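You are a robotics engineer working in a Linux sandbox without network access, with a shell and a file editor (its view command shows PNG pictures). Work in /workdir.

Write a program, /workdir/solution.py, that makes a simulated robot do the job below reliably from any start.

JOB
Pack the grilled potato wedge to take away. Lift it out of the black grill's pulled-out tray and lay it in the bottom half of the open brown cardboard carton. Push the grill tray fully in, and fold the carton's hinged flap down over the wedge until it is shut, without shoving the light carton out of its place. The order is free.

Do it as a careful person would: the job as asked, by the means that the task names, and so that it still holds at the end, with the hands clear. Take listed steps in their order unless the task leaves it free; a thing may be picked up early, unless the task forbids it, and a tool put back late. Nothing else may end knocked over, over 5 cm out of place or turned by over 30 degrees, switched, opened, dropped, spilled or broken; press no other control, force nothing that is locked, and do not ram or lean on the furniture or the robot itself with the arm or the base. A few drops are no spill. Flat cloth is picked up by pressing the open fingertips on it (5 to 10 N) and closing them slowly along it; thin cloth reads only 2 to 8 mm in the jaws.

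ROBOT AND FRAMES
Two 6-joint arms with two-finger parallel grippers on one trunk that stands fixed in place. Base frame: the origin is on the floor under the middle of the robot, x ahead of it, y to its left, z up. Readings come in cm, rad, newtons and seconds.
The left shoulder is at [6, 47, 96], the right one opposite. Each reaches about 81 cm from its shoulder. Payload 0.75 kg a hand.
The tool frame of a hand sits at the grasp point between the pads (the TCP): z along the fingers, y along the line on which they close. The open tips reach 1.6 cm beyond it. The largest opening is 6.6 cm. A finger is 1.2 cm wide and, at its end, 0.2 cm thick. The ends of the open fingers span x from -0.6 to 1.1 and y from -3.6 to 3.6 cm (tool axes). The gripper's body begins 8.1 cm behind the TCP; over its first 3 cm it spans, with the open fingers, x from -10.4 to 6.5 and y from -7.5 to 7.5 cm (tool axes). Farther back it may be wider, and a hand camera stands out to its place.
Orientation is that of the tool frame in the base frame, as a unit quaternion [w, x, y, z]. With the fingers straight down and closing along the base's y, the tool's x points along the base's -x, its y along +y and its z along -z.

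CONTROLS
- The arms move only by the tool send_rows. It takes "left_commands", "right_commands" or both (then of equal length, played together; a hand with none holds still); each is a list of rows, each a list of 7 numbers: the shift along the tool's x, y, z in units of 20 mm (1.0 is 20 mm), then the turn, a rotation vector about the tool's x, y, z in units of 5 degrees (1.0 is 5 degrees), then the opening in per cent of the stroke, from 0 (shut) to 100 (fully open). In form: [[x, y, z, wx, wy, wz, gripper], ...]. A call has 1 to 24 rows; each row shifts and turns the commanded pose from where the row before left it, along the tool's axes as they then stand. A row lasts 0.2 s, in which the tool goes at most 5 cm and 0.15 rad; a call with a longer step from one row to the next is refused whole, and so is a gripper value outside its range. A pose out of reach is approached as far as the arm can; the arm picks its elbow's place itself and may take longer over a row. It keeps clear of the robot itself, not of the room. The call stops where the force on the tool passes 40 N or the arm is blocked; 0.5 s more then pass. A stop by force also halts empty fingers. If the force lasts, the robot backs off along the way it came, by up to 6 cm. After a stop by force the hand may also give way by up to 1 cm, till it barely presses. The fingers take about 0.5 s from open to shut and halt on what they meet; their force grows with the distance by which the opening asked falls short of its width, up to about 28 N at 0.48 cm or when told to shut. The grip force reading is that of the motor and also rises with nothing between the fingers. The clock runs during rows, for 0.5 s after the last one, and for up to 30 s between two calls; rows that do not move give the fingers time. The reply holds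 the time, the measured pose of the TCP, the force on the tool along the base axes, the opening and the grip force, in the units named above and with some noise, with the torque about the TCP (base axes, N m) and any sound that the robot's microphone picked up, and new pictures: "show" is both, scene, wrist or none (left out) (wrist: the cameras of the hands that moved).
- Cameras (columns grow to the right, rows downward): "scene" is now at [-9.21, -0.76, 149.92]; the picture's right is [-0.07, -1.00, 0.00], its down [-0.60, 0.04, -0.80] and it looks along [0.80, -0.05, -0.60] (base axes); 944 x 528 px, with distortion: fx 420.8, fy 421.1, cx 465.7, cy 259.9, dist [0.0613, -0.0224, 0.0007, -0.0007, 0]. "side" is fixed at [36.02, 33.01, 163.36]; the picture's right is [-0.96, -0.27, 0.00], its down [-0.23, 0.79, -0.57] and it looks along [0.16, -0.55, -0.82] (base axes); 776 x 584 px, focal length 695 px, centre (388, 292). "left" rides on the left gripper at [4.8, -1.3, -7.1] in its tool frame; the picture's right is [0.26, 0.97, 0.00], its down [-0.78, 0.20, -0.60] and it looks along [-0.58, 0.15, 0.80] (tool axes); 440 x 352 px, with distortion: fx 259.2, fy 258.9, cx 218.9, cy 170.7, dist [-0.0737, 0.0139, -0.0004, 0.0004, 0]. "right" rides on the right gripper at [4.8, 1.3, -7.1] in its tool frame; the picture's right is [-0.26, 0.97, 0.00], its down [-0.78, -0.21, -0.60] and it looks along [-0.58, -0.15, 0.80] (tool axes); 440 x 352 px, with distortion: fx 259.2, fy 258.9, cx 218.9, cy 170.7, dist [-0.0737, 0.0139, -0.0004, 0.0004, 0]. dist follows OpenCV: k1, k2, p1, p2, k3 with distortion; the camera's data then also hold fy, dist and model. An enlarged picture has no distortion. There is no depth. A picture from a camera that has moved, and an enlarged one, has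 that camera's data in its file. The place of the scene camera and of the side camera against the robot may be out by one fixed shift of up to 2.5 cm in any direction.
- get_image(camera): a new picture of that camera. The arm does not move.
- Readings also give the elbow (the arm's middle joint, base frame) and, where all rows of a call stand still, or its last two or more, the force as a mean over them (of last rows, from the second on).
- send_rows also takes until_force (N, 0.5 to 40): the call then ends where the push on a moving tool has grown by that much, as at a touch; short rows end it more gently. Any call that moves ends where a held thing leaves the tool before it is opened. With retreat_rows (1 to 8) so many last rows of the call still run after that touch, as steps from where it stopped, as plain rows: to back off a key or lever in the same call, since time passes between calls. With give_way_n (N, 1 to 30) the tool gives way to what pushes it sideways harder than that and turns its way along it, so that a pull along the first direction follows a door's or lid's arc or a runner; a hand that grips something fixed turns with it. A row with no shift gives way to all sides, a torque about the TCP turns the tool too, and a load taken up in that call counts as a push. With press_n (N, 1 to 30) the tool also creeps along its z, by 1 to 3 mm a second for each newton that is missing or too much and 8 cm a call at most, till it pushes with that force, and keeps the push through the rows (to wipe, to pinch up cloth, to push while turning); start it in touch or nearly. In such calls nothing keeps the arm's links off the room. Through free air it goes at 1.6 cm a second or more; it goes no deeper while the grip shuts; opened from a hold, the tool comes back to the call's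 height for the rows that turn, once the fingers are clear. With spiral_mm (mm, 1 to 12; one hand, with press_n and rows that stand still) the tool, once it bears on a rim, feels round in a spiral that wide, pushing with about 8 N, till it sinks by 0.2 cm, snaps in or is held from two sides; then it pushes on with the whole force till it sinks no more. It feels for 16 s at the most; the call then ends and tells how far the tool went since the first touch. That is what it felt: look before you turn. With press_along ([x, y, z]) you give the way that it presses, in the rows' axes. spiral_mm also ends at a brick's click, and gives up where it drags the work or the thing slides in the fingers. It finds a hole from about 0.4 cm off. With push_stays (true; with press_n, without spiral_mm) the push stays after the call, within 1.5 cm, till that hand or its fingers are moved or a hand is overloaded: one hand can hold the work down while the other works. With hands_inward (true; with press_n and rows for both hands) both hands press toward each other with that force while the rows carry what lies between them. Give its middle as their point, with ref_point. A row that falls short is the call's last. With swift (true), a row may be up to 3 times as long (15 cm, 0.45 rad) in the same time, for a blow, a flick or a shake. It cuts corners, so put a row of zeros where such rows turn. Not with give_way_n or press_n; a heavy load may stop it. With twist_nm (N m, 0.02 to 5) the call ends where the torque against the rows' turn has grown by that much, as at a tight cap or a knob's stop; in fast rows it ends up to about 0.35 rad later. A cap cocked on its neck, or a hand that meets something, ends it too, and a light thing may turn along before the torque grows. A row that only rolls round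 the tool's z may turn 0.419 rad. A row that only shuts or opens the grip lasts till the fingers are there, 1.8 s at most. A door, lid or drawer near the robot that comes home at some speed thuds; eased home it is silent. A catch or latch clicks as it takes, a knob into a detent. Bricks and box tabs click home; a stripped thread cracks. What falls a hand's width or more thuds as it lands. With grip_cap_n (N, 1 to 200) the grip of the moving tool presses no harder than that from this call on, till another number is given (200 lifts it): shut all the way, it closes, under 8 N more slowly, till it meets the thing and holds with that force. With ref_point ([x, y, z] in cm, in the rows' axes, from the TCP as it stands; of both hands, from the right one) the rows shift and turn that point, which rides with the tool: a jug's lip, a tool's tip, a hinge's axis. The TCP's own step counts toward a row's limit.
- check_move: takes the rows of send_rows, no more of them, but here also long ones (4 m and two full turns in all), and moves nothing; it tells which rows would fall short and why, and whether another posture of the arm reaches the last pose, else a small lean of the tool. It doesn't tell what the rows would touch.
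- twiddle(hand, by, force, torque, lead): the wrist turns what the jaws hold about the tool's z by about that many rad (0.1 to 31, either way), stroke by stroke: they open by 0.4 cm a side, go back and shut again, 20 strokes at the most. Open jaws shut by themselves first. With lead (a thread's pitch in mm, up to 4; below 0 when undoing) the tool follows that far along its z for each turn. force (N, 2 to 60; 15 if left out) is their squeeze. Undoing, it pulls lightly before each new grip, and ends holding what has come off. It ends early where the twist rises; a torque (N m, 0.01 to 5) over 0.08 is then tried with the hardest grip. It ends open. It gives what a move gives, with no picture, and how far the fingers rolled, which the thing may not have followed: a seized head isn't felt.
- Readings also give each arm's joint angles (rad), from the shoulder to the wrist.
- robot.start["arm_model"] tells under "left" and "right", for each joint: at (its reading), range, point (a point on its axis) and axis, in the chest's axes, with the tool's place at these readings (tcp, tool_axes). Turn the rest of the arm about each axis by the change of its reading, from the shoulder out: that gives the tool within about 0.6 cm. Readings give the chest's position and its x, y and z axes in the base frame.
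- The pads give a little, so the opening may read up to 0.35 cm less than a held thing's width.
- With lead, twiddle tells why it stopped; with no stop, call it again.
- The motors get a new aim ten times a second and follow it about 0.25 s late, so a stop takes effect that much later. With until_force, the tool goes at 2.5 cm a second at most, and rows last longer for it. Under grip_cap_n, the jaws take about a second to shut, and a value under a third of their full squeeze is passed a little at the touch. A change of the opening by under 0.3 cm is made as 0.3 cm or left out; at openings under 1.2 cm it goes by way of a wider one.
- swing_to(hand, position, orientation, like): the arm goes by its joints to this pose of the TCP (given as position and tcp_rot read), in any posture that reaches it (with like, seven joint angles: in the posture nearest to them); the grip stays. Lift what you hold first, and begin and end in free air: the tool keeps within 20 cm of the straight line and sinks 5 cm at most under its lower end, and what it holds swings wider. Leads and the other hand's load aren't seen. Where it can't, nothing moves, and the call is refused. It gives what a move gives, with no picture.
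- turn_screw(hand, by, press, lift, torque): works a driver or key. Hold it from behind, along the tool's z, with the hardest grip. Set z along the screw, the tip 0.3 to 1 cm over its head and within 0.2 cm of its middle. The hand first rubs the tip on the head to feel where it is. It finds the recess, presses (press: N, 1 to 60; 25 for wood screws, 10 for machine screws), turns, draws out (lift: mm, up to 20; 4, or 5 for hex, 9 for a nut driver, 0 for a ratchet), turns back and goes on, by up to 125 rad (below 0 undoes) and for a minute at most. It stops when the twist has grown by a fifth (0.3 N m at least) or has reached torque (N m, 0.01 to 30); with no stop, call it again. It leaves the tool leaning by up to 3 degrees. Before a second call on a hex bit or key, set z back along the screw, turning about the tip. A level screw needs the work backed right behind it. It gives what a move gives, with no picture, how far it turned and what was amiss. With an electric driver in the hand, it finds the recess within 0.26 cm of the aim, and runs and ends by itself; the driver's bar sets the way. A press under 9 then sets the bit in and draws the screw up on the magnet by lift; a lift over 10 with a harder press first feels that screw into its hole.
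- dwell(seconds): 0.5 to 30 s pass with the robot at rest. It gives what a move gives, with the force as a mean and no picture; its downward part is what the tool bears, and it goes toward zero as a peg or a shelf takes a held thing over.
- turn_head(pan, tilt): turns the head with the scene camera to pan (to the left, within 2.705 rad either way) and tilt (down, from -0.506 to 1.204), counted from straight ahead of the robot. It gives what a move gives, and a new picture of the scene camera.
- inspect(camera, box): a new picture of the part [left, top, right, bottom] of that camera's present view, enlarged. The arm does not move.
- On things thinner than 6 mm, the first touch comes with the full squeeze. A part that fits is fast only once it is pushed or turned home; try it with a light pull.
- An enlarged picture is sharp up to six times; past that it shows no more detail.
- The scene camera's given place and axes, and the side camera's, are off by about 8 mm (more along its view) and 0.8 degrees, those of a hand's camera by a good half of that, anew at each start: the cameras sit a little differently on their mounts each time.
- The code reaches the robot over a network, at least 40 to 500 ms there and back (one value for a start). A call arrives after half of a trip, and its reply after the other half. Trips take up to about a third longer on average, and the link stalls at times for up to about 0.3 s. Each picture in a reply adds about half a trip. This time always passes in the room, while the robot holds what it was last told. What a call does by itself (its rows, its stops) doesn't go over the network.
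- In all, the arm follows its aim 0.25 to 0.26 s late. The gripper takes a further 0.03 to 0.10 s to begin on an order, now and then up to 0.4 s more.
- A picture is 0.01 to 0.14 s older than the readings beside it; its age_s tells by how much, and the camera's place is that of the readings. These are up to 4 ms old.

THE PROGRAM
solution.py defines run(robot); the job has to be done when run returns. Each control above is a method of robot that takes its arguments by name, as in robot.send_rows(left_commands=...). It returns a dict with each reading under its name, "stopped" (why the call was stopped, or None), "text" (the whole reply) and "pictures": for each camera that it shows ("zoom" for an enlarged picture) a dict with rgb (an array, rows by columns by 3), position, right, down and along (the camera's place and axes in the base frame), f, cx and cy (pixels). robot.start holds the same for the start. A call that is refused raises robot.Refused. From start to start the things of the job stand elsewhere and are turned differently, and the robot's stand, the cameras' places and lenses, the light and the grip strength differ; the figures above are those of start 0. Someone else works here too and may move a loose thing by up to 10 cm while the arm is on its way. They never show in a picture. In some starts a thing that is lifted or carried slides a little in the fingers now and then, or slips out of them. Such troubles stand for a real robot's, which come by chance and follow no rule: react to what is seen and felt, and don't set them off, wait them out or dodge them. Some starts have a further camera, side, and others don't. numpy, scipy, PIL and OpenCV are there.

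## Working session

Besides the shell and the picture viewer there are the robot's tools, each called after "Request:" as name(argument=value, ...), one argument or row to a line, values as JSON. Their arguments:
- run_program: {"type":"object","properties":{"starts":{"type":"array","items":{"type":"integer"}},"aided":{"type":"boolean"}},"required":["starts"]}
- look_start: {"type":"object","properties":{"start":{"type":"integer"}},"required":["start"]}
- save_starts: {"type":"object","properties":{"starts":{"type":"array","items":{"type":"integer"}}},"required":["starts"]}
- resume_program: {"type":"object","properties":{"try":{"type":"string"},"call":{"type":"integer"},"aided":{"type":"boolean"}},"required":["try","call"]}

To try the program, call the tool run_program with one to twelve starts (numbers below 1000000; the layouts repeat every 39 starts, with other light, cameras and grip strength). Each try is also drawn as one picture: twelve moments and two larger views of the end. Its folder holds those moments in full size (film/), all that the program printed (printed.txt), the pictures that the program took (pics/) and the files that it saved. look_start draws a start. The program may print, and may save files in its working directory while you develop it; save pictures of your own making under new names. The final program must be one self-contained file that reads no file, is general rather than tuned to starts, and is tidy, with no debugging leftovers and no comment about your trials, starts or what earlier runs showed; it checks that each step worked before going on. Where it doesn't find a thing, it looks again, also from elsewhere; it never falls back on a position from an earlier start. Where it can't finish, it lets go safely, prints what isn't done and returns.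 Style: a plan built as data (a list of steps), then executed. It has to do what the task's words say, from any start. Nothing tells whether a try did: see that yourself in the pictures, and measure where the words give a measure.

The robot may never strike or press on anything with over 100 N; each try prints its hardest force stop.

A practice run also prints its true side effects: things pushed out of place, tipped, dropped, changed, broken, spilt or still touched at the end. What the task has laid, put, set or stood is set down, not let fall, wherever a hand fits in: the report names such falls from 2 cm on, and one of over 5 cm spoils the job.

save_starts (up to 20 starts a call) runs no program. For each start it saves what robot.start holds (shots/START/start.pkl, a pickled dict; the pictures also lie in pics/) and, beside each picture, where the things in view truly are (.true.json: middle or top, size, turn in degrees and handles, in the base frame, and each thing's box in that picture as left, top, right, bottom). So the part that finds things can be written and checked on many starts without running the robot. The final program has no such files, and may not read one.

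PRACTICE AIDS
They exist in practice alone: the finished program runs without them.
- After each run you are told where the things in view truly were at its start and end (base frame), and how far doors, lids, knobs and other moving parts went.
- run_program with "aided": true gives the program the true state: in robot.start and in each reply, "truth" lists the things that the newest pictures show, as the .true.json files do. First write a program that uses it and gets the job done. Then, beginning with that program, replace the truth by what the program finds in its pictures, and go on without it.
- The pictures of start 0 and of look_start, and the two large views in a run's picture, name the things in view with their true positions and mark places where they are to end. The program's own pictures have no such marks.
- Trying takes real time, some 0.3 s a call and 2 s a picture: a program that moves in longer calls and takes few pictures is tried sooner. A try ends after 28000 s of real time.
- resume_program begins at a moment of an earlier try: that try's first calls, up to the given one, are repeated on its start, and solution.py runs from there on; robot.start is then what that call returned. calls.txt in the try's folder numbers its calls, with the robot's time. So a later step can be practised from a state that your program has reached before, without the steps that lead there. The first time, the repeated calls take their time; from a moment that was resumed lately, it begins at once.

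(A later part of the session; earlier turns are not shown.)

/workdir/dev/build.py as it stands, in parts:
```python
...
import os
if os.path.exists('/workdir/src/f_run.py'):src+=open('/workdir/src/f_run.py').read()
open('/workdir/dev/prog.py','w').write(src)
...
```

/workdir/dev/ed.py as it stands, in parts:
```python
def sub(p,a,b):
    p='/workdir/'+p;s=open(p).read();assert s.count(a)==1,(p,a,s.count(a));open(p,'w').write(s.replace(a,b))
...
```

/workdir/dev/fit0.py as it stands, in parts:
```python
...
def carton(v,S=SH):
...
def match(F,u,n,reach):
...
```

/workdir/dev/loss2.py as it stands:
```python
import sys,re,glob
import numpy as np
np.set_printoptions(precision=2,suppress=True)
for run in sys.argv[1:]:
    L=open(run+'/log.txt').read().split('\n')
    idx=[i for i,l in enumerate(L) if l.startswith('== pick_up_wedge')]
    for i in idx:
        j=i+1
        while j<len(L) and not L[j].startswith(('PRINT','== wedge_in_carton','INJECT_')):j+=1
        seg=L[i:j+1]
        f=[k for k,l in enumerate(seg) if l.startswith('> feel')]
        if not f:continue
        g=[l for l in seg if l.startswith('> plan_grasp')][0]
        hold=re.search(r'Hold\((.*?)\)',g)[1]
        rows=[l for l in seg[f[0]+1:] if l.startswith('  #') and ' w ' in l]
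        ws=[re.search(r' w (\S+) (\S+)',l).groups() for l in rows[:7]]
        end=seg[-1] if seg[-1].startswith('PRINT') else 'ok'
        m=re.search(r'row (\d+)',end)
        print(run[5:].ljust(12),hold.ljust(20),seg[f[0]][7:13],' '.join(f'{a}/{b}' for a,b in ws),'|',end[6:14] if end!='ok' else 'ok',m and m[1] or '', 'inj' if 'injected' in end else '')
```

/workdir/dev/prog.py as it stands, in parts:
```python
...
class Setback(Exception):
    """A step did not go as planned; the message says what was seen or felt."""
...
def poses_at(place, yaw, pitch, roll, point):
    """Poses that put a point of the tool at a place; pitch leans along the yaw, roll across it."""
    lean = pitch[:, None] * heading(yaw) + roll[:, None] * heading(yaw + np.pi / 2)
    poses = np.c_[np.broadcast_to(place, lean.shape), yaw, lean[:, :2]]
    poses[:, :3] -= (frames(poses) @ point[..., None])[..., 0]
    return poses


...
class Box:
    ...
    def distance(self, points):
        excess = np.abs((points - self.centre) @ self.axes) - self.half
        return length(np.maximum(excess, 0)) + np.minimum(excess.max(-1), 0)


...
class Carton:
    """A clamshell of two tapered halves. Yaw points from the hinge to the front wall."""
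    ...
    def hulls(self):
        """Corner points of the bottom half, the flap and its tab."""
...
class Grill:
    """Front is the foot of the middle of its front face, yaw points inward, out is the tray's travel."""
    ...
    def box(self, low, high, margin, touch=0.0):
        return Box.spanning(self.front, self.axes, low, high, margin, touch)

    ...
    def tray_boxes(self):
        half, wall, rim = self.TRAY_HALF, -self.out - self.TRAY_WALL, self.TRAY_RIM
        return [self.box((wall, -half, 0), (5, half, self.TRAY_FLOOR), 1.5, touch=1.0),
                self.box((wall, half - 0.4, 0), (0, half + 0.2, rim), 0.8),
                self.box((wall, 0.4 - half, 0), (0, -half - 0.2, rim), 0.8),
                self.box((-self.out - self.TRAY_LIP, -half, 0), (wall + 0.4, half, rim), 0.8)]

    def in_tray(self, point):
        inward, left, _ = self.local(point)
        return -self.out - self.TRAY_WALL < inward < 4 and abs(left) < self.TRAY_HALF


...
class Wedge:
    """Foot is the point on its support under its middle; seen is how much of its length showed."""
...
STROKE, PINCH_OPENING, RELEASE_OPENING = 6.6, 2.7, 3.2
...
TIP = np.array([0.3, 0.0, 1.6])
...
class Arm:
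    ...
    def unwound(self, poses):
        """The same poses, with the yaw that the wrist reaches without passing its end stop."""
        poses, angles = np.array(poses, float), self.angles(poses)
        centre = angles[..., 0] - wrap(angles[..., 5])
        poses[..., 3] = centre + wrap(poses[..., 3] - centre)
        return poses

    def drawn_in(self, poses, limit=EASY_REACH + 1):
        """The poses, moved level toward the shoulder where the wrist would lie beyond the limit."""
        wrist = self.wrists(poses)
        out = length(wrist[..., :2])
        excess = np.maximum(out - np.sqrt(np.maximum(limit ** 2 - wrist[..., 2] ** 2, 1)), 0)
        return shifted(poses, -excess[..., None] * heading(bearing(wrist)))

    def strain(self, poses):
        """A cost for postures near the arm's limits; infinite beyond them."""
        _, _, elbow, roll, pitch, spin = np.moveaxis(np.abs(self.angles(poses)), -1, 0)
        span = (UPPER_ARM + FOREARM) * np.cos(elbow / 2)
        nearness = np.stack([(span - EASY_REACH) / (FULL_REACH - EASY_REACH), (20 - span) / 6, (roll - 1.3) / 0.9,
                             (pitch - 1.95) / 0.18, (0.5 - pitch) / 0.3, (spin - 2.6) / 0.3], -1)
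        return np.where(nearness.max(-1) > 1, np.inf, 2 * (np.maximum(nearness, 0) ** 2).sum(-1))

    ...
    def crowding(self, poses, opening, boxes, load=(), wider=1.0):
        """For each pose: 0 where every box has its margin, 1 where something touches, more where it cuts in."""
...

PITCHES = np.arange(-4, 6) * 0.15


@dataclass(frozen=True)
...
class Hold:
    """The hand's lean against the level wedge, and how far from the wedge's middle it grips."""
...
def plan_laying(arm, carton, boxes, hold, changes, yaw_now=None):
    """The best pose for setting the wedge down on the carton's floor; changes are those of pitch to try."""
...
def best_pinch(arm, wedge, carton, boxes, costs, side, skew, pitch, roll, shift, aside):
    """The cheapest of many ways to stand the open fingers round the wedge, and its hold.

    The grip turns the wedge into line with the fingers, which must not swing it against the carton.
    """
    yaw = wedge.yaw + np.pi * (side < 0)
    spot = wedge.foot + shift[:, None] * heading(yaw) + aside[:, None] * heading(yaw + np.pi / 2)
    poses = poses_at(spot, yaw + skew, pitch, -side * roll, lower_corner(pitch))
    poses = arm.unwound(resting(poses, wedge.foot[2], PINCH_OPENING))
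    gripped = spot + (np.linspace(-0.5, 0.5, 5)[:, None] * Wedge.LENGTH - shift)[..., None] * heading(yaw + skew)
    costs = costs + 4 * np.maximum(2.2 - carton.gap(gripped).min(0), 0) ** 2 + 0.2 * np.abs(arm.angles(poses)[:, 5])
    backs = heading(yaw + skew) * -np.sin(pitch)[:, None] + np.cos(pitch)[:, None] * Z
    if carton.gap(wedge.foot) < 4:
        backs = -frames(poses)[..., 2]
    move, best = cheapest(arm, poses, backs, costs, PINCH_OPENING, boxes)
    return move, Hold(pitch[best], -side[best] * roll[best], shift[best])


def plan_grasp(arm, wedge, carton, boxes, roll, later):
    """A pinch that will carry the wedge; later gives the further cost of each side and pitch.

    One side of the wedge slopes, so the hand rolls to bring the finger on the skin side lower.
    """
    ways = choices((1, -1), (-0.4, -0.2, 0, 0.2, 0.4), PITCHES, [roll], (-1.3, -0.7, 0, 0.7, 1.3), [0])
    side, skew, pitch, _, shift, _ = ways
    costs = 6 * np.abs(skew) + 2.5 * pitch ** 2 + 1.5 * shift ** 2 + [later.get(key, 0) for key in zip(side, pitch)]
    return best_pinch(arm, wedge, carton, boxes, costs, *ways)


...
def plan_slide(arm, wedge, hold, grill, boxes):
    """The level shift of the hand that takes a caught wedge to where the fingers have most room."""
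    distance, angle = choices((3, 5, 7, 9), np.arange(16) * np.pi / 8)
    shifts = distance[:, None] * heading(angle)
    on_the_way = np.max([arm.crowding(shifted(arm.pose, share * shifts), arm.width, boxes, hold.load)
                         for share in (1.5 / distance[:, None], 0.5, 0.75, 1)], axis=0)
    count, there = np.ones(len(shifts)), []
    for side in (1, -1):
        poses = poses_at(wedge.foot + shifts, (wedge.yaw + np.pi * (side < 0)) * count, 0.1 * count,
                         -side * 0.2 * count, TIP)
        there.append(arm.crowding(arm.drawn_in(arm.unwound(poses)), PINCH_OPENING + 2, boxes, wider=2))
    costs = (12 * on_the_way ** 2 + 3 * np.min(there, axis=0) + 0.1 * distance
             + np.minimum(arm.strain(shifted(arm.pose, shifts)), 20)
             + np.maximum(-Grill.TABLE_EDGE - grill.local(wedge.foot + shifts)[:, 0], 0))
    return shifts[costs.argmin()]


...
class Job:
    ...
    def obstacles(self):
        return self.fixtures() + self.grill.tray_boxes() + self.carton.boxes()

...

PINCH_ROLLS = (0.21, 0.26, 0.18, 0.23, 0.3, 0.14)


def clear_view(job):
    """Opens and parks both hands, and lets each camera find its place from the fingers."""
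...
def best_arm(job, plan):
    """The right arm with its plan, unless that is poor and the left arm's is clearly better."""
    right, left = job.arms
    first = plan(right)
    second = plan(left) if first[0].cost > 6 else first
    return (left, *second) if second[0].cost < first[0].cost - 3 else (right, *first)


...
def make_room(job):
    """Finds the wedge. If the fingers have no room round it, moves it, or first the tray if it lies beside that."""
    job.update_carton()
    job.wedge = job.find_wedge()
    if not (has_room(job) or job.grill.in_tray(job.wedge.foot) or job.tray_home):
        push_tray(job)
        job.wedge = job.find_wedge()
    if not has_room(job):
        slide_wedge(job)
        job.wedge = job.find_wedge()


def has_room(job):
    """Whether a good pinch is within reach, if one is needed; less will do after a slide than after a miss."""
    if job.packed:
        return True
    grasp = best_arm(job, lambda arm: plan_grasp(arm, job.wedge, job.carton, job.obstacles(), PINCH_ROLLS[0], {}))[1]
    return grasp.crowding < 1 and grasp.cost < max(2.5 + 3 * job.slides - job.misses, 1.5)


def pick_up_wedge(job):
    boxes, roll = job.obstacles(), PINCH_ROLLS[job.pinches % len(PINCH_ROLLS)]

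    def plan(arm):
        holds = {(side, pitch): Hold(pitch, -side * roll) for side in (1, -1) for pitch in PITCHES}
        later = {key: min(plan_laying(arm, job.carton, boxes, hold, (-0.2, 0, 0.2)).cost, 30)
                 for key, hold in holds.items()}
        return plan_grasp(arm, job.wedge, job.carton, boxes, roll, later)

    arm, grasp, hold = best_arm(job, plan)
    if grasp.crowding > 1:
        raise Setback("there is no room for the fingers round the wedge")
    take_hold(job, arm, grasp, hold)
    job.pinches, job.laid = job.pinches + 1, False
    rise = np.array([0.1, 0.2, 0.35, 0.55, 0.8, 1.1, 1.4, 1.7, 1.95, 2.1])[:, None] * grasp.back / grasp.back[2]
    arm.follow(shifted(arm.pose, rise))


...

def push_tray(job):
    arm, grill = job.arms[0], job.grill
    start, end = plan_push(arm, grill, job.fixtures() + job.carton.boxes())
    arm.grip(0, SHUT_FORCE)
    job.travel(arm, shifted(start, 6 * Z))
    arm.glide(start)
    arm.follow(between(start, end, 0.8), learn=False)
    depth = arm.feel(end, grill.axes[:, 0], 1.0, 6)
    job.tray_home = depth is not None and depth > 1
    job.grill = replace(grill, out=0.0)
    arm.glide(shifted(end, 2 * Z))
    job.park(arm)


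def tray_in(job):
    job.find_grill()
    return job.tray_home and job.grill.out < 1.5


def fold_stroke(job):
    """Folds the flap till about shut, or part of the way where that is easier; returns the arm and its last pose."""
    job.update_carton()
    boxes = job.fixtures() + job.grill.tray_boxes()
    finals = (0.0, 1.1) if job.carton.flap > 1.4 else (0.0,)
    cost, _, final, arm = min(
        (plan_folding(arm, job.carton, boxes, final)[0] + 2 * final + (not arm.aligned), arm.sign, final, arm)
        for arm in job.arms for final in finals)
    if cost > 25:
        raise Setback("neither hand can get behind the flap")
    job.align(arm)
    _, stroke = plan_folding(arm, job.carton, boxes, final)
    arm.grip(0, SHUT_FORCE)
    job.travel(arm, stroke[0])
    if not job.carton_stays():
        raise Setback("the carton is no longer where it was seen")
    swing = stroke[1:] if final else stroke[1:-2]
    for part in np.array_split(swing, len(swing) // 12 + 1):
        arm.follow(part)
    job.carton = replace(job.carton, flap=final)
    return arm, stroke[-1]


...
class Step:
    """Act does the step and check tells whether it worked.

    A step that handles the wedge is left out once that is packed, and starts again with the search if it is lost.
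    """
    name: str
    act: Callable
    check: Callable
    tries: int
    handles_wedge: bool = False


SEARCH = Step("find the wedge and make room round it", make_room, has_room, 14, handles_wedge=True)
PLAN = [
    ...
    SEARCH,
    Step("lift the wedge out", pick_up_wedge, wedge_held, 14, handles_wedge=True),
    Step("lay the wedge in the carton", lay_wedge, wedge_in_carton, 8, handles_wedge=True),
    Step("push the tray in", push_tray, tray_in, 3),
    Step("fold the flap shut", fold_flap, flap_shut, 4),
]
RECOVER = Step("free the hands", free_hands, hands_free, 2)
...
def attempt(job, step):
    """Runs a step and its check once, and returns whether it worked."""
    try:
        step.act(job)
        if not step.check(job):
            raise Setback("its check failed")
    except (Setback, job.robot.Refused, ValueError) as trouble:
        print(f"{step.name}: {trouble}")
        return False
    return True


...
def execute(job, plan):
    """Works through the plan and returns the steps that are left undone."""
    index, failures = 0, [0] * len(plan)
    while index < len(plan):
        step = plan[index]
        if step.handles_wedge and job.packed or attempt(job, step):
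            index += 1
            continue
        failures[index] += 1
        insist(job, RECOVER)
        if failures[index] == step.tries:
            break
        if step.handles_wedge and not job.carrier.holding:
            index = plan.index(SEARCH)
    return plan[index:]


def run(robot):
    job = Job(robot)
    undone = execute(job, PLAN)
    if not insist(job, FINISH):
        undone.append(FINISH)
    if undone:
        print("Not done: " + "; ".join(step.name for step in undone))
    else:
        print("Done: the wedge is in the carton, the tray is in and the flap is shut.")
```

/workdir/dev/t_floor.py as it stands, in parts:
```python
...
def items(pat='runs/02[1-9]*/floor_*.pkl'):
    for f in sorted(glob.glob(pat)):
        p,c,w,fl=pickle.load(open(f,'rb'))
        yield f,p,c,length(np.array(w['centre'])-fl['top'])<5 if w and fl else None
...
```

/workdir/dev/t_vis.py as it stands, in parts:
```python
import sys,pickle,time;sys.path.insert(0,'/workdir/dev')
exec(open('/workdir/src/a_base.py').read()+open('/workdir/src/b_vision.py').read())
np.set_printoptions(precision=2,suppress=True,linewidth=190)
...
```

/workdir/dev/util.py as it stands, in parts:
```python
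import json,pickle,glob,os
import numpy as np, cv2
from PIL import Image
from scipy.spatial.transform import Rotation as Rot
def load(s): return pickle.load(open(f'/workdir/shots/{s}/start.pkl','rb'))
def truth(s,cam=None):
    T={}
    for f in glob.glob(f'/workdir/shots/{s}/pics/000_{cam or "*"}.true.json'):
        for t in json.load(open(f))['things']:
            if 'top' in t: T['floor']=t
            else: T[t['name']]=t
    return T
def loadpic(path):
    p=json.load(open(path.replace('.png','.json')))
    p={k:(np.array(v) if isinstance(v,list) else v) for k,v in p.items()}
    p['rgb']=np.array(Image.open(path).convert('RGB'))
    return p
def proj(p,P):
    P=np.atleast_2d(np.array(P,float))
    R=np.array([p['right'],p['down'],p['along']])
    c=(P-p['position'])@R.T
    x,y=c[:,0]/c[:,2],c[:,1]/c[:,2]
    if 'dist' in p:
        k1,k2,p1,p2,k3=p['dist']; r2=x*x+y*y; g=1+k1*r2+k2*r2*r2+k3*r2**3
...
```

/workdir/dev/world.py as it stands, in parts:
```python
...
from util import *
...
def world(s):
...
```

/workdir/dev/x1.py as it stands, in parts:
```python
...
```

```bash
cd /workdir && python3 dev/loss2.py runs/032_start2[3568] runs/029* runs/028* runs/024* 2>&1 | cut -c1-150; cat runs/031_start2[35]/printed.txt
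```

```text
032_start23  0.150, 0.21, 0.000   -0.24  1.37/4.4 0.0/25.9 | lift the 7 
032_start23  0.150, 0.26, 0.000   0.002  1.29/3.6 0.0/2.1 | lift the 7 
032_start23  0.30, 0.180, 0.000   -0.006 1.37/6.2 0.89/0.1 0.0/26.0 | lift the 1 
032_start23  0.150, 0.23, 0.000   0.003  1.33/4.2 0.0/2.8 | lift the 7 
032_start23  0.150, 0.30, 0.000   0.000  1.26/3.5 0.0/1.0 | lift the 7 
032_start23  0.30, 0.140, 0.000   0.003  1.41/3.7 0.0/0.1 | lift the 7 
032_start23  0.150, 0.21, 0.000   0.023  1.33/4.6 0.04/0.0 | lift the 10 
032_start23  0.150, 0.26, 0.000   -0.019 1.29/3.7 0.0/5.0 | lift the 6 
032_start23  0.150, 0.180, 0.000  -0.019 1.41/3.6 0.0/24.3 | lift the 6 
032_start23  0.150, 0.23, 0.000   0.017  1.29/5.6 0.0/11.1 | lift the 9 
032_start23  0.150, 0.30, 0.000   -0.018 1.26/2.5 0.0/6.9 | lift the 7 
032_start23  0.30, 0.140, 0.000   0.030  1.44/3.8 0.0/25.8 | lift the 7 
032_start23  0.150, 0.21, 0.000   0.006  1.33/5.3 0.81/0.1 0.0/0.0 | lift the 1 
032_start23  0.000, 0.26, 0.000   0.037  1.33/3.0 1.29/2.7 1.29/3.1 1.29/3.1 1.29/2.9 1.29/2.8 1.29/2.9 | ok  
032_start25  0.45, 0.21, -0.70    -0.28  1.27/4.0 0.0/0.4 | lift the 6 
032_start25  0.45, 0.26, -0.70    0.003  1.07/11.8 0.0/0.0 | lift the 6 
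032_start25  0.30, 0.180, 0.000   0.001  1.34/5.6 0.0/0.0 | lift the 9 
032_start25  0.30, 0.23, 0.000    -0.009 1.31/4.1 0.0/0.1 | lift the 7 
032_start25  0.30, 0.30, 0.000    0.047  1.26/3.8 0.04/0.0 | lift the 7 
032_start25  0.30, 0.140, 0.000   -0.044 1.42/6.0 0.0/25.6 | lift the 8 
032_start25  0.30, 0.21, 0.000    0.013  1.33/5.0 0.0/0.1 | lift the 8 
032_start25  0.30, 0.26, 0.000    -0.001 1.27/2.3 0.0/5.9 | lift the 8 
032_start25  0.45, 0.180, 0.000   -0.012 1.29/3.7 0.0/1.5 | lift the 7 
032_start25  0.30, 0.23, 0.000    0.024  1.29/5.7 1.29/6.0 1.29/5.9 1.29/6.2 1.29/6.0 1.29/5.7 1.29/6.1 | ok  
032_start26  -0.30, -0.21, 0.000  -0.141 1.33/5.9 1.33/5.1 1.33/5.2 1.33/5.4 1.33/5.6 1.33/5.0 1.33/5.6 | ok  
032_start28  0.150, -0.21, 0.000  -0.096 1.35/3.3 1.35/3.4 1.35/3.4 1.35/3.5 1.35/3.8 1.35/3.5 1.35/3.7 | ok  
029_start10  0.000, 0.21, 0.000   -0.25  1.38/4.6 1.38/4.6 1.38/4.5 1.38/4.3 1.38/4.5 3.98/0.0 0.0/15.6 | lay the   inj
029_start10  0.150, -0.26, 0.000  0.053  1.27/3.4 1.27/3.3 1.27/3.7 1.27/3.3 1.27/3.8 1.27/3.3 1.27/3.2 | ok  
029_start14  0.000, -0.21, 0.000  -0.057 1.37/5.6 1.37/5.8 1.37/6.2 1.37/5.7 1.37/5.7 3.96/0.0 0.0/0.0 | lay the   inj
029_start14  0.150, 0.26, 0.000   -0.066 1.37/5.5 0.0/16.1 | lift the 9 
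029_start14  -0.150, 0.180, 0.000 0.044  1.55/2.4 1.55/2.9 1.55/2.3 1.55/2.4 0.0/0.0 | lay the  5 
029_start14  0.30, -0.23, 0.000   0.001  1.44/6.2 1.44/6.4 1.44/6.5 0.0/12.3 | lay the  3 
029_start14  0.150, 0.30, 0.000   -0.037 1.3/5.2 0.0/25.9 | lift the 8 
029_start14  0.150, 0.140, 0.000  0.006  1.55/4.8 0.0/18.3 | lift the 8 
029_start14  0.150, 0.21, 0.000   0.011  1.51/3.8 1.51/4.3 1.51/4.1 1.51/4.9 1.48/3.1 1.48/3.6 1.48/3.4 | ok  
029_start16  0.30, 0.21, 0.000    -0.57  1.33/4.8 1.33/5.0 1.33/5.1 1.33/5.4 0.0/2.2 | lay the  7 
029_start16  0.30, 0.26, 0.000    0.031  1.29/4.6 1.29/5.0 1.29/4.6 1.29/5.2 1.29/4.9 1.29/4.6 1.29/4.9 | ok  
029_start6   0.000, -0.21, 0.000  -0.033 1.36/4.3 1.36/4.0 1.36/4.1 1.36/4.4 1.36/3.9 1.36/3.6 1.36/3.8 | ok  
028_start14  0.000, -0.21, 0.000  -0.058 1.37/6.4 1.37/6.1 1.37/5.8 1.37/6.9 1.37/6.0 4.0/0.2 0.0/0.0 | lay the   inj
028_start18  0.000, 0.21, 0.000   -0.27  1.36/5.3 1.36/5.2 1.36/5.2 1.36/5.1 1.36/5.2 3.96/0.0 0.0/0.0 | lay the   inj
028_start18  0.150, 0.26, 0.000   0.059  1.47/3.5 1.47/3.6 1.47/4.1 1.47/3.7 1.47/3.8 1.47/3.3 1.47/3.7 | ok  
028_start2   0.150, 0.21, 0.000   0.022  1.38/4.5 1.38/5.4 1.38/4.7 1.38/4.8 1.38/4.8 3.97/0.0 0.0/0.1 | lay the   inj
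028_start2   0.150, 0.26, 0.000   -0.009 1.27/4.1 1.27/3.9 1.27/4.0 1.27/4.3 1.16/8.7 1.16/9.3 1.16/8.0 | ok  
028_start8   0.45, -0.21, -0.70   -0.26  1.32/4.1 1.27/2.7 1.27/3.5 1.27/2.8 1.27/2.8 3.98/0.1 0.0/0.1 | lay the   inj
028_start8   0.150, -0.26, 0.000  0.001  1.3/3.4 0.02/0.1 | lift the 8 
028_start8   0.150, -0.180, 0.000 -0.033 1.39/3.9 0.0/16.6 | lift the 10 
028_start8   0.150, -0.23, 0.000  0.003  1.34/4.0 1.34/4.1 1.34/4.1 1.34/3.9 1.32/3.2 1.32/3.0 1.32/3.2 | ok  
024_start16  0.30, 0.21, 0.000    -0.62  1.33/2.4 0.0/19.1 | lift the 10 
024_start16  0.30, 0.26, 0.000    0.052  1.36/3.7 0.08/0.2 | lift the 10 
024_start16  0.30, 0.180, 0.000   -0.022 1.44/5.7 1.36/3.8 1.36/3.9 1.36/3.9 1.36/4.2 1.36/3.7 1.36/3.9 | ok  
024_start17  -0.30, -0.21, 0.000  -0.34  1.36/5.2 1.36/5.2 1.36/5.2 1.36/5.5 0.0/0.1 | lay the  5 
024_start17  -0.150, -0.26, 0.000 -0.058 1.3/4.1 1.3/4.7 1.3/4.4 1.3/3.9 1.3/3.5 1.27/3.4 1.27/3.1 | ok  
024_start19  0.000, 0.21, 0.000   -0.101 1.38/4.8 1.38/4.1 1.38/4.0 1.38/4.2 1.38/3.8 1.38/4.0 1.38/4.0 | ok  
024_start43  0.45, -0.21, 0.000   -0.23  1.34/6.4 1.34/5.6 1.34/6.1 1.34/5.9 1.34/5.7 1.34/6.0 1.34/5.3 | ok  
024_start48  0.30, 0.21, 0.000    -0.054 1.35/3.5 1.32/3.1 1.32/3.3 1.32/3.5 1.32/3.2 1.32/3.4 1.32/2.9 | ok  
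lift the wedge out: the right arm was stopped: stopped in row 7 (right hand): the held thing left the tool; the commanded pose is now the measured one
lift the wedge out: the right arm was stopped: stopped in row 6 (right hand): the held thing left the tool; the commanded pose is now the measured one
lift the wedge out: the right arm was stopped: stopped in row 9 (right hand): the held thing left the tool; the commanded pose is now the measured one
lift the wedge out: the right arm was stopped: stopped in row 6 (right hand): the held thing left the tool; the commanded pose is now the measured one
lift the wedge out: the right arm was stopped: stopped in row 7 (right hand): the held thing left the tool; the commanded pose is now the measured one
lay the wedge in the carton: the right arm was stopped: stopped in row 4 (right hand): the held thing left the tool; the commanded pose is now the measured one
lift the wedge out: the right arm was stopped: stopped in row 1 (right hand): the held thing left the tool; the commanded pose is now the measured one
Done: the wedge is in the carton, the tray is in and the flap is shut.
lift the wedge out: the right arm was stopped: stopped in row 7 (right hand): the held thing left the tool; the commanded pose is now the measured one
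lift the wedge out: the right arm was stopped: stopped in row 9 (right hand): the held thing left the tool; the commanded pose is now the measured one
lift the wedge out: the right arm was stopped: stopped in row 7 (right hand): the held thing left the tool; the commanded pose is now the measured one
lift the wedge out: the right arm was stopped: stopped in row 8 (right hand): the held thing left the tool; the commanded pose is now the measured one
lift the wedge out: the right arm was stopped: stopped in row 8 (right hand): the held thing left the tool; the commanded pose is now the measured one
lift the wedge out: the right arm was stopped: stopped in row 7 (right hand): the held thing left the tool; the commanded pose is now the measured one
Done: the wedge is in the carton, the tray is in and the flap is shut.
```

```bash
cd /workdir && python3 dev/loss2.py $(ls -d runs/02[0-9]_* runs/030* runs/032* | while read d; do [ -f $d/log.txt ] && echo $d; done) 2>/dev/null > /tmp/l.txt; python3 - <<'E'
import re,collections
S=collections.defaultdict(lambda:collections.defaultdict(lambda:[0,0,0]))
for l in open('/tmp/l.txt'):
    m=re.match(r'(\d+)_start(\d+)\s+(\S+), (\S+), (\S+)\s',l)
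    if not m:continue
    p=abs(float(m[3]));s=int(m[2]);res=l.split('|')[1]
    k=0 if 'lift' in res else (1 if 'lay' in res and 'inj' not in res else 2)
    S[p][s][k]+=1
for p in sorted(S):
    print(p,[sum(v[k] for v in S[p].values()) for k in range(3)],{s:v for s,v in sorted(S[p].items())})
E
grep -A3 "plan_grasp" runs/032_start23/log.txt | grep plan_grasp | cut -c1-200 | head -12; grep "plan_grasp" runs/032_start25/log.txt | cut -c1-200 | head -12; cat dev/x5.py
```

```text
0.0 [1, 3, 17] {3: [0, 1, 2], 5: [0, 1, 2], 6: [0, 0, 3], 10: [0, 0, 2], 13: [1, 1, 0], 14: [0, 0, 3], 18: [0, 0, 3], 19: [0, 0, 1], 23: [0, 0, 1]}
0.15 [15, 3, 13] {1: [0, 1, 1], 2: [0, 0, 3], 3: [0, 1, 1], 7: [0, 0, 1], 8: [2, 0, 1], 10: [0, 0, 1], 12: [0, 0, 1], 14: [3, 1, 1], 17: [0, 0, 1], 18: [0, 0, 1], 23: [10, 0, 0], 28: [0, 0, 1]}
0.3 [16, 4, 8] {7: [3, 0, 0], 9: [0, 0, 1], 11: [0, 0, 1], 12: [2, 0, 0], 14: [0, 1, 0], 15: [0, 0, 1], 16: [2, 1, 2], 17: [0, 1, 0], 23: [3, 0, 0], 25: [6, 0, 1], 26: [0, 0, 1], 48: [0, 0, 1], 55: [0, 1, 0]}
0.45 [5, 0, 5] {4: [0, 0, 1], 7: [2, 0, 0], 8: [0, 0, 2], 18: [0, 0, 1], 25: [3, 0, 0], 43: [0, 0, 1]}
0.6 [0, 0, 1] {0: [0, 0, 1]}
> plan_grasp (Move([ 44.08 -35.42  84.16  -0.47   0.23   0.12], [-0.13  0.07  0.99], 0.038, 0.20), Hold(0.150, 0.21, 0.000)) [0.1s]
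> plan_grasp (Move([ 44.08 -35.42  84.16  -0.47   0.23   0.12], [-0.13  0.07  0.99], 0.038, 0.20), Hold(0.150, 0.21, 0.000)) [0.1s]
> plan_grasp (Move([ 44.08 -35.42  84.16  -0.47   0.23   0.12], [-0.13  0.07  0.99], 0.038, 0.20), Hold(0.150, 0.21, 0.000)) [0.1s]
> plan_grasp (Move([ 44.08 -35.42  84.16  -0.47   0.23   0.12], [-0.13  0.07  0.99], 0.038, 0.37), Hold(0.150, 0.21, 0.000)) [0.2s]
> plan_grasp (Move([ 44.15 -34.83  84.16  -0.41   0.22   0.13], [-0.14  0.06  0.99], 0.063, 0.22), Hold(0.150, 0.21, 0.000)) [0.1s]
> plan_grasp (Move([ 44.15 -34.83  84.16  -0.41   0.22   0.13], [-0.14  0.06  0.99], 0.063, 0.22), Hold(0.150, 0.21, 0.000)) [0.1s]
> plan_grasp (Move([ 44.15 -34.83  84.16  -0.41   0.22   0.13], [-0.14  0.06  0.99], 0.063, 0.22), Hold(0.150, 0.21, 0.000)) [0.1s]
> plan_grasp (Move([ 44.12 -34.9   84.22  -0.41   0.24   0.18], [-0.14  0.06  0.99], 0.000, 0.69), Hold(0.150, 0.26, 0.000)) [0.1s]
> plan_grasp (Move([ 44.25 -34.52  84.24  -0.36   0.35   0.09], [-0.28  0.1   0.96], 0.000, 0.60), Hold(0.30, 0.21, 0.000)) [0.2s]
> plan_grasp (Move([ 44.25 -34.52  84.24  -0.36   0.35   0.09], [-0.28  0.1   0.96], 0.000, 0.60), Hold(0.30, 0.21, 0.000)) [0.2s]
> plan_grasp (Move([ 44.25 -34.52  84.24  -0.36   0.35   0.09], [-0.28  0.1   0.96], 0.000, 0.60), Hold(0.30, 0.21, 0.000)) [0.1s]
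> plan_grasp (Move([ 44.27 -34.48  84.2   -0.36   0.34   0.06], [-0.28  0.1   0.96], 0.000, 0.49), Hold(0.30, 0.180, 0.000)) [0.1s]
> plan_grasp (Move([ 43.19 -23.72  83.55   0.56   0.27   0.42], [-0.37 -0.23  0.9 ], 0.23, 2.15), Hold(0.45, 0.21, -0.70)) [0.1s]
> plan_grasp (Move([ 43.19 -23.72  83.55   0.56   0.27   0.42], [-0.37 -0.23  0.9 ], 0.23, 2.15), Hold(0.45, 0.21, -0.70)) [0.1s]
> plan_grasp (Move([ 43.19 -23.72  83.55   0.56   0.27   0.42], [-0.37 -0.23  0.9 ], 0.23, 2.15), Hold(0.45, 0.21, -0.70)) [0.1s]
> plan_grasp (Move([ 43.19 -23.72  83.55   0.56   0.27   0.42], [-0.37 -0.23  0.9 ], 0.23, 2.36), Hold(0.45, 0.21, -0.70)) [0.1s]
> plan_grasp (Move([ 43.43 -23.04  83.55   0.49   0.3    0.4 ], [-0.38 -0.21  0.9 ], 0.125, 2.30), Hold(0.45, 0.21, 0.000)) [0.1s]
> plan_grasp (Move([ 43.43 -23.04  83.55   0.49   0.3    0.4 ], [-0.38 -0.21  0.9 ], 0.125, 2.30), Hold(0.45, 0.21, 0.000)) [0.1s]
> plan_grasp (Move([ 43.43 -23.04  83.55   0.49   0.3    0.4 ], [-0.38 -0.21  0.9 ], 0.125, 2.30), Hold(0.45, 0.21, 0.000)) [0.1s]
> plan_grasp (Move([ 42.94 -23.56  83.61   0.49   0.27   0.44], [-0.38 -0.21  0.9 ], 0.035, 3.23), Hold(0.45, 0.26, -0.70)) [0.2s]
> plan_grasp (Move([ 43.61 -23.64  83.55   0.46   0.31   0.39], [-0.39 -0.19  0.9 ], 0.135, 3.13), Hold(0.45, 0.21, -0.70)) [0.1s]
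> plan_grasp (Move([ 43.61 -23.64  83.55   0.46   0.31   0.39], [-0.39 -0.19  0.9 ], 0.135, 3.13), Hold(0.45, 0.21, -0.70)) [0.1s]
> plan_grasp (Move([ 38.83 -22.52  83.33   0.41  -0.08   0.19], [0. 0. 1.], 0.000, 0.008), Hold(0.000, 0.21, 0.000)) [0.1s]
> plan_grasp (Move([ 38.9  -22.46  83.49   0.41   0.2    0.29], [-0.27 -0.12  0.96], 0.000, 1.17), Hold(0.30, 0.180, 0.000)) [0.1s]
import sys,random,json,collections;sys.path.insert(0,'/workdir/dev')
from spy import *
from prog import *
def quiet(f,*a):
    try:f(*a);return True
    except Setback as e:return False
def tw():
    t=TRUTH['potato wedge'];return np.array(t['centre'],float),np.radians(t['yaw']),t['tilt']
def run(robot):
    job=prog.Job(Spy(robot));arm=job.arms[0]
    cfg=json.load(open('/workdir/dev/cfg.json'));R=collections.defaultdict(list)
    try:
        prog.clear_view(job);prog.survey(job);job.wedge=job.find_wedge()
        g,hold=plan_grasp(arm,job.wedge,job.carton,job.obstacles(),0.21,{})
        approach(job,arm,g)
        c,y,_=tw();dp=job.wedge.foot-c;dy=wrap(job.wedge.yaw-y);dy=np.round(dy/(np.pi/2))*np.pi/2;side=-np.sign(hold.roll);log('dp',dp,dy)
        home=job.grill.at(-12,np.clip(job.grill.local(job.wedge.foot)[1],-7,7),0)
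        floor=job.wedge.foot[2]
        trials=[{'drag':1,'p':hold.pitch,'s':hold.shift}]*2+cfg['trials']*cfg['rep']
        for t in trials:
            c,y,tilt=tw();foot=c+dp;foot[2]=floor;yaw=y+dy+np.pi*(side<0)
            A=lambda v:np.array([v],float)
            roll,pitch,op=t.get('r',.21),t.get('p',0),t.get('o',2.7)
            spot=foot+t.get('s',0)*heading(yaw)+t.get('a',0)*side*heading(yaw+np.pi/2)
            P=arm.unwound(resting(poses_at(spot,A(yaw+t.get('k',0)),A(pitch),A(-side*roll),lower_corner(A(pitch))),floor,op))[0]
            quiet(arm.grip,op);arm.glide(shifted(P,2.2*Z),1.5,5);arm.glide(shifted(P,0.7*Z))
            d=arm.feel(P,-Z,-0.5,2)
            if d is None:log('nofeel');d=0
            floor-=d*0.7;P=arm.pose
            if t.get('press'):arm.follow(shifted(P,-t['press']*Z)[None],learn=False)
            quiet(arm.grip,0,t.get('c',4));w0=arm.width;z0=arm.place[2]-P[2]
            if t.get('press') and not t.get('keep'):quiet(arm.relax)
            to=(home-foot)*[1,1,0];res=f'{w0*100:.0f}'
            try:
                if t.get('drag') or length(to)>3.5:
                    to*=min(1,6/length(to));arm.follow(between(arm.pose,shifted(arm.pose,to+0.05*Z),0.6),learn=False);res+='d'
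                P=arm.pose
                if not t.get('drag'):
                    stage='L'
                    arm.follow(shifted(P,np.array([0.1,0.2,0.35,0.55,0.7,0.8,0.8,0.8])[:,None]*Z))
                    if tw()[0][2]<c[2]+0.25:raise Setback('x')
                    stage='M'
                    arm.follow(shifted(P,0.8*Z+1.5*(heading(np.arange(1,25)*np.pi/6)-X)),learn=False)
                    if tw()[0][2]<c[2]+0.25:raise Setback('x')
                    res+='+' if abs(arm.width-w0)<0.06 else '~'
                    stage='D';arm.glide(shifted(P,0.25*Z))
            except Setback as e:res+=stage
            log('RES',t,res,tilt,c);R[json.dumps(t).replace('"','').replace(' ','')].append(res+(f't{tilt}' if tilt>5 else ''))
            quiet(arm.grip,3.2);quiet(arm.grip,3.2);quiet(arm.glide,shifted(P,2.3*Z),1.5,5)
    except Exception:log(traceback.format_exc());print('failed',traceback.format_exc()[-300:])
    for k,v in R.items():print(k,*v)
```

```bash
cd /workdir && cp -r src src_v30 && python3 - <<'E'
import sys;sys.path.insert(0,'/workdir/dev')
from world import *
import re,glob,time
def worlds():
    for s in range(20):
        job,w=world(s);yield s,job,w
    for f in sorted(glob.glob('runs/032*/log.txt')):
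        t=open(f).read();m=re.search(r'surveyed True carton Carton\(\[(.*?)\], (.*?), (.*?)\) grill Grill\(\[(.*?)\], (.*?), (.*?)\)',t)
        job,_=world(0)
        job.carton=Carton(np.array(m[1].split(),float),float(m[2]),float(m[3]));job.grill=Grill(np.array(m[4].split(),float),float(m[5]),float(m[6]))
        m=re.search(r'wedge_in Wedge\(\[(.*?)\], (.*?), (.*?)\)',t)
        yield int(f[14:16]),job,Wedge(np.array(m[1].split(),float),float(m[2]),6.8)
for s,job,w in worlds():
    arm=job.arms[0];boxes=job.obstacles();roll=.21
    holds = {(side, pitch): Hold(pitch, -side * roll) for side in (1, -1) for pitch in PITCHES}
    t=time.time()
    later = {key: min(plan_laying(arm, job.carton, boxes, hold, (-0.4,-0.2, 0, 0.2,0.4)).cost, 30) for key, hold in holds.items()}
    t=time.time()-t
    out=[]
    for extra in (0,1,2.5,4,50):
        g,h=plan_grasp(arm,w,job.carton,boxes,roll,{k:v+extra*(k[1]!=0) for k,v in later.items()})
        out.append(f'p{h.pitch:.2f} s{h.shift:.1f} cr{g.crowding:.2f} c{g.cost-extra*(h.pitch!=0):.1f}')
    print(s,' | '.join(out),'later0',round(min(later[1,0],later[-1,0]),1),round(t,1))
E
```

```text
0 p-0.60 s0.7 cr0.16 c4.7 | p-0.60 s0.7 cr0.16 c4.7 | p-0.60 s0.7 cr0.16 c4.7 | p-0.60 s0.7 cr0.16 c4.7 | p0.00 s1.3 cr1.22 c23.8 later0 3.1 1.7
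1 p0.15 s0.0 cr0.00 c0.5 | p0.00 s0.0 cr0.04 c0.6 | p0.00 s0.0 cr0.04 c0.6 | p0.00 s0.0 cr0.04 c0.6 | p0.00 s0.0 cr0.04 c0.6 later0 0.3 3.4
2 p0.45 s0.0 cr0.11 c4.5 | p0.45 s0.0 cr0.11 c4.5 | p0.45 s0.0 cr0.11 c4.5 | p0.45 s0.0 cr0.11 c4.5 | p0.00 s0.7 cr0.87 c14.0 later0 1.4 3.0
3 p0.00 s0.0 cr0.00 c0.1 | p0.00 s0.0 cr0.00 c0.1 | p0.00 s0.0 cr0.00 c0.1 | p0.00 s0.0 cr0.00 c0.1 | p0.00 s0.0 cr0.00 c0.1 later0 0.1 3.7
4 p0.45 s0.0 cr0.11 c1.6 | p0.45 s0.0 cr0.11 c1.6 | p0.00 s-0.7 cr0.00 c3.4 | p0.00 s-0.7 cr0.00 c3.4 | p0.00 s-0.7 cr0.00 c3.4 later0 0.1 5.2
5 p0.00 s0.0 cr0.00 c0.1 | p0.00 s0.0 cr0.00 c0.1 | p0.00 s0.0 cr0.00 c0.1 | p0.00 s0.0 cr0.00 c0.1 | p0.00 s0.0 cr0.00 c0.1 later0 0.0 6.1
6 p0.00 s0.0 cr0.01 c0.4 | p0.00 s0.0 cr0.01 c0.4 | p0.00 s0.0 cr0.01 c0.4 | p0.00 s0.0 cr0.01 c0.4 | p0.00 s0.0 cr0.01 c0.4 later0 0.0 5.9
7 p0.30 s-0.7 cr0.01 c1.1 | p0.30 s-0.7 cr0.01 c1.1 | p0.00 s0.0 cr0.00 c2.4 | p0.00 s0.0 cr0.00 c2.4 | p0.00 s0.0 cr0.00 c2.4 later0 0.0 8.0
8 p0.45 s-0.7 cr0.12 c1.9 | p0.45 s-0.7 cr0.12 c1.9 | p0.45 s-0.7 cr0.12 c1.9 | p0.00 s0.0 cr0.37 c4.6 | p0.00 s0.0 cr0.37 c4.6 later0 0.0 5.5
9 p0.75 s-1.3 cr0.28 c9.0 | p0.75 s-1.3 cr0.28 c9.0 | p0.75 s-1.3 cr0.28 c9.0 | p0.75 s-1.3 cr0.28 c9.0 | p0.00 s1.3 cr1.76 c46.2 later0 2.1 3.1
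10 p0.00 s0.0 cr0.00 c0.2 | p0.00 s0.0 cr0.00 c0.2 | p0.00 s0.0 cr0.00 c0.2 | p0.00 s0.0 cr0.00 c0.2 | p0.00 s0.0 cr0.00 c0.2 later0 0.0 6.8
11 p0.30 s0.0 cr0.00 c1.0 | p0.30 s0.0 cr0.00 c1.0 | p0.00 s0.0 cr0.00 c2.2 | p0.00 s0.0 cr0.00 c2.2 | p0.00 s0.0 cr0.00 c2.2 later0 1.5 2.9
12 p0.30 s-0.7 cr0.20 c1.9 | p0.30 s-0.7 cr0.20 c1.9 | p0.30 s-0.7 cr0.20 c1.9 | p0.00 s1.3 cr0.27 c5.3 | p0.00 s1.3 cr0.27 c5.3 later0 0.0 4.4
13 p0.00 s0.0 cr0.00 c0.1 | p0.00 s0.0 cr0.00 c0.1 | p0.00 s0.0 cr0.00 c0.1 | p0.00 s0.0 cr0.00 c0.1 | p0.00 s0.0 cr0.00 c0.1 later0 0.0 6.9
14 p0.75 s-0.7 cr0.34 c6.0 | p0.75 s-0.7 cr0.34 c6.0 | p0.75 s-0.7 cr0.34 c6.0 | p0.75 s-0.7 cr0.34 c6.0 | p0.00 s1.3 cr1.66 c36.8 later0 0.0 5.7
15 p0.45 s0.0 cr0.00 c0.8 | p0.45 s0.0 cr0.00 c0.8 | p0.45 s0.0 cr0.00 c0.8 | p0.00 s-0.7 cr0.22 c4.2 | p0.00 s-0.7 cr0.22 c4.2 later0 1.6 2.8
16 p0.30 s0.0 cr0.00 c0.6 | p0.00 s0.0 cr0.00 c1.2 | p0.00 s0.0 cr0.00 c1.2 | p0.00 s0.0 cr0.00 c1.2 | p0.00 s0.0 cr0.00 c1.2 later0 1.0 2.9
17 p-0.15 s0.0 cr0.00 c0.3 | p0.00 s0.0 cr0.00 c0.9 | p0.00 s0.0 cr0.00 c0.9 | p0.00 s0.0 cr0.00 c0.9 | p0.00 s0.0 cr0.00 c0.9 later0 0.7 3.3
18 p0.15 s0.0 cr0.17 c0.7 | p0.00 s0.0 cr0.23 c0.9 | p0.00 s0.0 cr0.23 c0.9 | p0.00 s0.0 cr0.23 c0.9 | p0.00 s0.0 cr0.23 c0.9 later0 0.0 4.3
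19 p0.15 s0.0 cr0.14 c0.4 | p0.00 s0.0 cr0.17 c0.4 | p0.00 s0.0 cr0.17 c0.4 | p0.00 s0.0 cr0.17 c0.4 | p0.00 s0.0 cr0.17 c0.4 later0 0.0 6.0
23 p0.15 s0.0 cr0.04 c0.3 | p0.00 s0.0 cr0.00 c1.1 | p0.00 s0.0 cr0.00 c1.1 | p0.00 s0.0 cr0.00 c1.1 | p0.00 s0.0 cr0.00 c1.1 later0 0.6 3.7
25 p0.45 s-0.7 cr0.22 c2.3 | p0.45 s-0.7 cr0.22 c2.3 | p0.45 s-0.7 cr0.22 c2.3 | p0.45 s-0.7 cr0.22 c2.3 | p0.00 s-1.3 cr0.15 c6.7 later0 1.5 2.5
26 p-0.30 s0.0 cr0.00 c0.4 | p0.00 s0.0 cr0.00 c1.0 | p0.00 s0.0 cr0.00 c1.0 | p0.00 s0.0 cr0.00 c1.0 | p0.00 s0.0 cr0.00 c1.0 later0 0.9 2.7
28 p0.15 s0.0 cr0.32 c1.6 | p0.00 s0.0 cr0.24 c2.1 | p0.00 s0.0 cr0.24 c2.1 | p0.00 s0.0 cr0.24 c2.1 | p0.00 s0.0 cr0.24 c2.1 later0 0.0 5.1
```

```bash
cd /workdir && python3 - <<'E'
import sys;sys.path.insert(0,'dev')
from ed import *
A,B,D,J,F='src/a_base.py','src/b_vision.py','src/d_plan.py','src/e_job.py','src/f_run.py'
sub(D,'''def plan_grasp(arm, wedge, carton, boxes, roll, later):
    """A pinch that will carry the wedge; later gives the further cost of each side and pitch.

    One side of the wedge slopes, so the hand rolls to bring the finger on the skin side lower.
    """''','''def plan_grasp(arm, wedge, carton, boxes, lost, later):
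    """A pinch that will carry the wedge, once so many have lost it; later is the further cost by side and pitch.

    One side of the wedge slopes, so the hand rolls to bring the finger on the skin side lower. Without pitch
    the whole end of the other finger bears on the slope, which counts for more with every loss.
    """
    roll = PINCH_ROLLS[lost % len(PINCH_ROLLS)]''')
sub(D,'''    costs = 6 * np.abs(skew) + 2.5 * pitch ** 2 + 1.5 * shift ** 2 + [later.get(key, 0) for key in zip(side, pitch)]
    return best_pinch(arm, wedge, carton, boxes, costs, *ways)''','''    costs = (6 * np.abs(skew) + 2.5 * pitch ** 2 + min(1 + lost, 4) * (pitch != 0) + 1.5 * shift ** 2
             + [later.get(key, 0) for key in zip(side, pitch)])
    return best_pinch(arm, wedge, carton, boxes, costs, *ways)''')
sub(D,'''PITCHES = np.arange(-4, 6) * 0.15
''','''PITCHES = np.arange(-4, 6) * 0.15
PINCH_ROLLS = (0.21, 0.26, 0.23, 0.19, 0.29)
''')
sub(D,'''        poses = poses_at(wedge.foot + shifts, (wedge.yaw + np.pi * (side < 0)) * count, 0.1 * count,
                         -side * 0.2 * count, TIP)
        there.append(arm.crowding(arm.drawn_in(arm.unwound(poses)), PINCH_OPENING + 2, boxes, wider=2))
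    costs = (12 * on_the_way ** 2 + 3 * np.min(there, axis=0) + 0.1 * distance''','''        yaw = wedge.yaw + np.pi * (side < 0)
        poses = arm.unwound(poses_at(wedge.foot + shifts, yaw * count, 0 * count, -side * PINCH_ROLLS[0] * count, TIP))
        there.append(3 * arm.crowding(arm.drawn_in(poses), PINCH_OPENING + 2, boxes, wider=2)
                     + 0.3 * np.minimum(arm.strain(poses), 4))
    costs = (12 * on_the_way ** 2 + np.min(there, axis=0) + 0.1 * distance''')
sub(F,'''PINCH_ROLLS = (0.21, 0.26, 0.18, 0.23, 0.3, 0.14)


''','')
sub(F,'''    if not (has_room(job) or job.grill.in_tray(job.wedge.foot) or job.tray_home):
''','''    if not (has_room(job) or job.grill.in_tray(job.wedge.foot) or job.tray_home) and tray_free(job):
''')
sub(F,'''    grasp = best_arm(job, lambda arm: plan_grasp(arm, job.wedge, job.carton, job.obstacles(), PINCH_ROLLS[0], {}))[1]
    return grasp.crowding < 1 and grasp.cost < max(2.5 + 3 * job.slides - job.misses, 1.5)''','''    grasp = best_arm(job, lambda arm: plan_grasp(arm, job.wedge, job.carton, job.obstacles(), job.pinches, {}))[1]
    return grasp.crowding < 1 and grasp.cost < max(3 + 3 * job.slides - job.misses, 2)''')
sub(F,'''    boxes, roll = job.obstacles(), PINCH_ROLLS[job.pinches % len(PINCH_ROLLS)]

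    def plan(arm):
        holds = {(side, pitch): Hold(pitch, -side * roll) for side in (1, -1) for pitch in PITCHES}
        later = {key: min(plan_laying(arm, job.carton, boxes, hold, (-0.2, 0, 0.2)).cost, 30)
                 for key, hold in holds.items()}
        return plan_grasp(arm, job.wedge, job.carton, boxes, roll, later)
''','''    boxes = job.obstacles()

    def plan(arm):
        holds = {(side, pitch): Hold(pitch, -side * PINCH_ROLLS[0]) for side in (1, -1) for pitch in PITCHES}
        later = {key: min(plan_laying(arm, job.carton, boxes, hold, (-0.3, -0.15, 0, 0.15, 0.3)).cost, 30)
                 for key, hold in holds.items()}
        return plan_grasp(arm, job.wedge, job.carton, boxes, job.pinches, later)
''')
sub(F,'''def push_tray(job):''','''def wedge_loose(job):
    return not job.packed


def tray_free(job):
    """Whether the tray can slide in without catching the flap, which may overhang its rim."""
    return min(box.distance(job.carton.hulls()[1]).min() for box in job.grill.tray_boxes()) > 2


def push_tray(job):''')
sub(F,'''def fold_stroke(job):''','''def tray_out(job):
    return not tray_in(job)


def fold_stroke(job):''')
sub(F,'''    """Act does the step and check tells whether it worked.

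    A step that handles the wedge is left out once that is packed, and starts again with the search if it is lost.
    """
    name: str
    act: Callable
    check: Callable
    tries: int
    handles_wedge: bool = False


SEARCH = Step("find the wedge and make room round it", make_room, has_room, 14, handles_wedge=True)''','''    """Act does the step and check tells whether it worked; a step that is not due is left out."""
    name: str
    act: Callable
    check: Callable
    tries: int
    due: Callable = lambda job: True


SEARCH = Step("find the wedge and make room round it", make_room, has_room, 14, due=wedge_loose)''')
sub(F,'''    Step("lift the wedge out", pick_up_wedge, wedge_held, 14, handles_wedge=True),
    Step("lay the wedge in the carton", lay_wedge, wedge_in_carton, 8, handles_wedge=True),
    Step("push the tray in", push_tray, tray_in, 3),
    Step("fold the flap shut", fold_flap, flap_shut, 4),
''','''    Step("lift the wedge out", pick_up_wedge, wedge_held, 30, due=wedge_loose),
    Step("lay the wedge in the carton", lay_wedge, wedge_in_carton, 12, due=wedge_loose),
    Step("push the tray in", push_tray, tray_in, 3, due=tray_free),
    Step("fold the flap shut", fold_flap, flap_shut, 4),
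    Step("push the tray in", push_tray, tray_in, 3, due=tray_out),
''')
sub(F,'''    """Runs a step and its check once, and returns whether it worked."""
    try:
        step.act(job)
        if not step.check(job):
            raise Setback("its check failed")
''','''    """Runs a step and its check once if it is due, and returns whether all is well."""
    try:
        if step.due(job):
            step.act(job)
            if not step.check(job):
                raise Setback("its check failed")
''')
sub(F,'''    """Works through the plan and returns the steps that are left undone."""''','''    """Works through the plan, from the search anew if the wedge is lost; returns the steps that are left undone."""''')
sub(F,'''        if step.handles_wedge and job.packed or attempt(job, step):''','''        if attempt(job, step):''')
sub(F,'''        if step.handles_wedge and not job.carrier.holding:''','''        if step.due is wedge_loose and not job.carrier.holding:''')
sub(F,'''"; ".join(step.name for step in undone))''','''"; ".join(dict.fromkeys(step.name for step in undone)))''')
E
sed -n 1,12p src/f_run.py; python3 dev/build.py x1.py; python3 -m pyflakes dev/prog.py 2>&1 | head; awk 'length>120' dev/prog.py
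```

```text
# --------------------------------------------------------------------------------------- the steps

def clear_view(job):
    """Opens and parks both hands, and lets each camera find its place from the fingers."""
    for arm in job.arms:
        arm.grip(STROKE)
        job.park(arm)
        offset, quality = finger_offset(arm.view(), arm.width / 2)
        if quality > 0.5:
            arm.mount = arm.mount + offset
python3.13: No module named pyflakes
```

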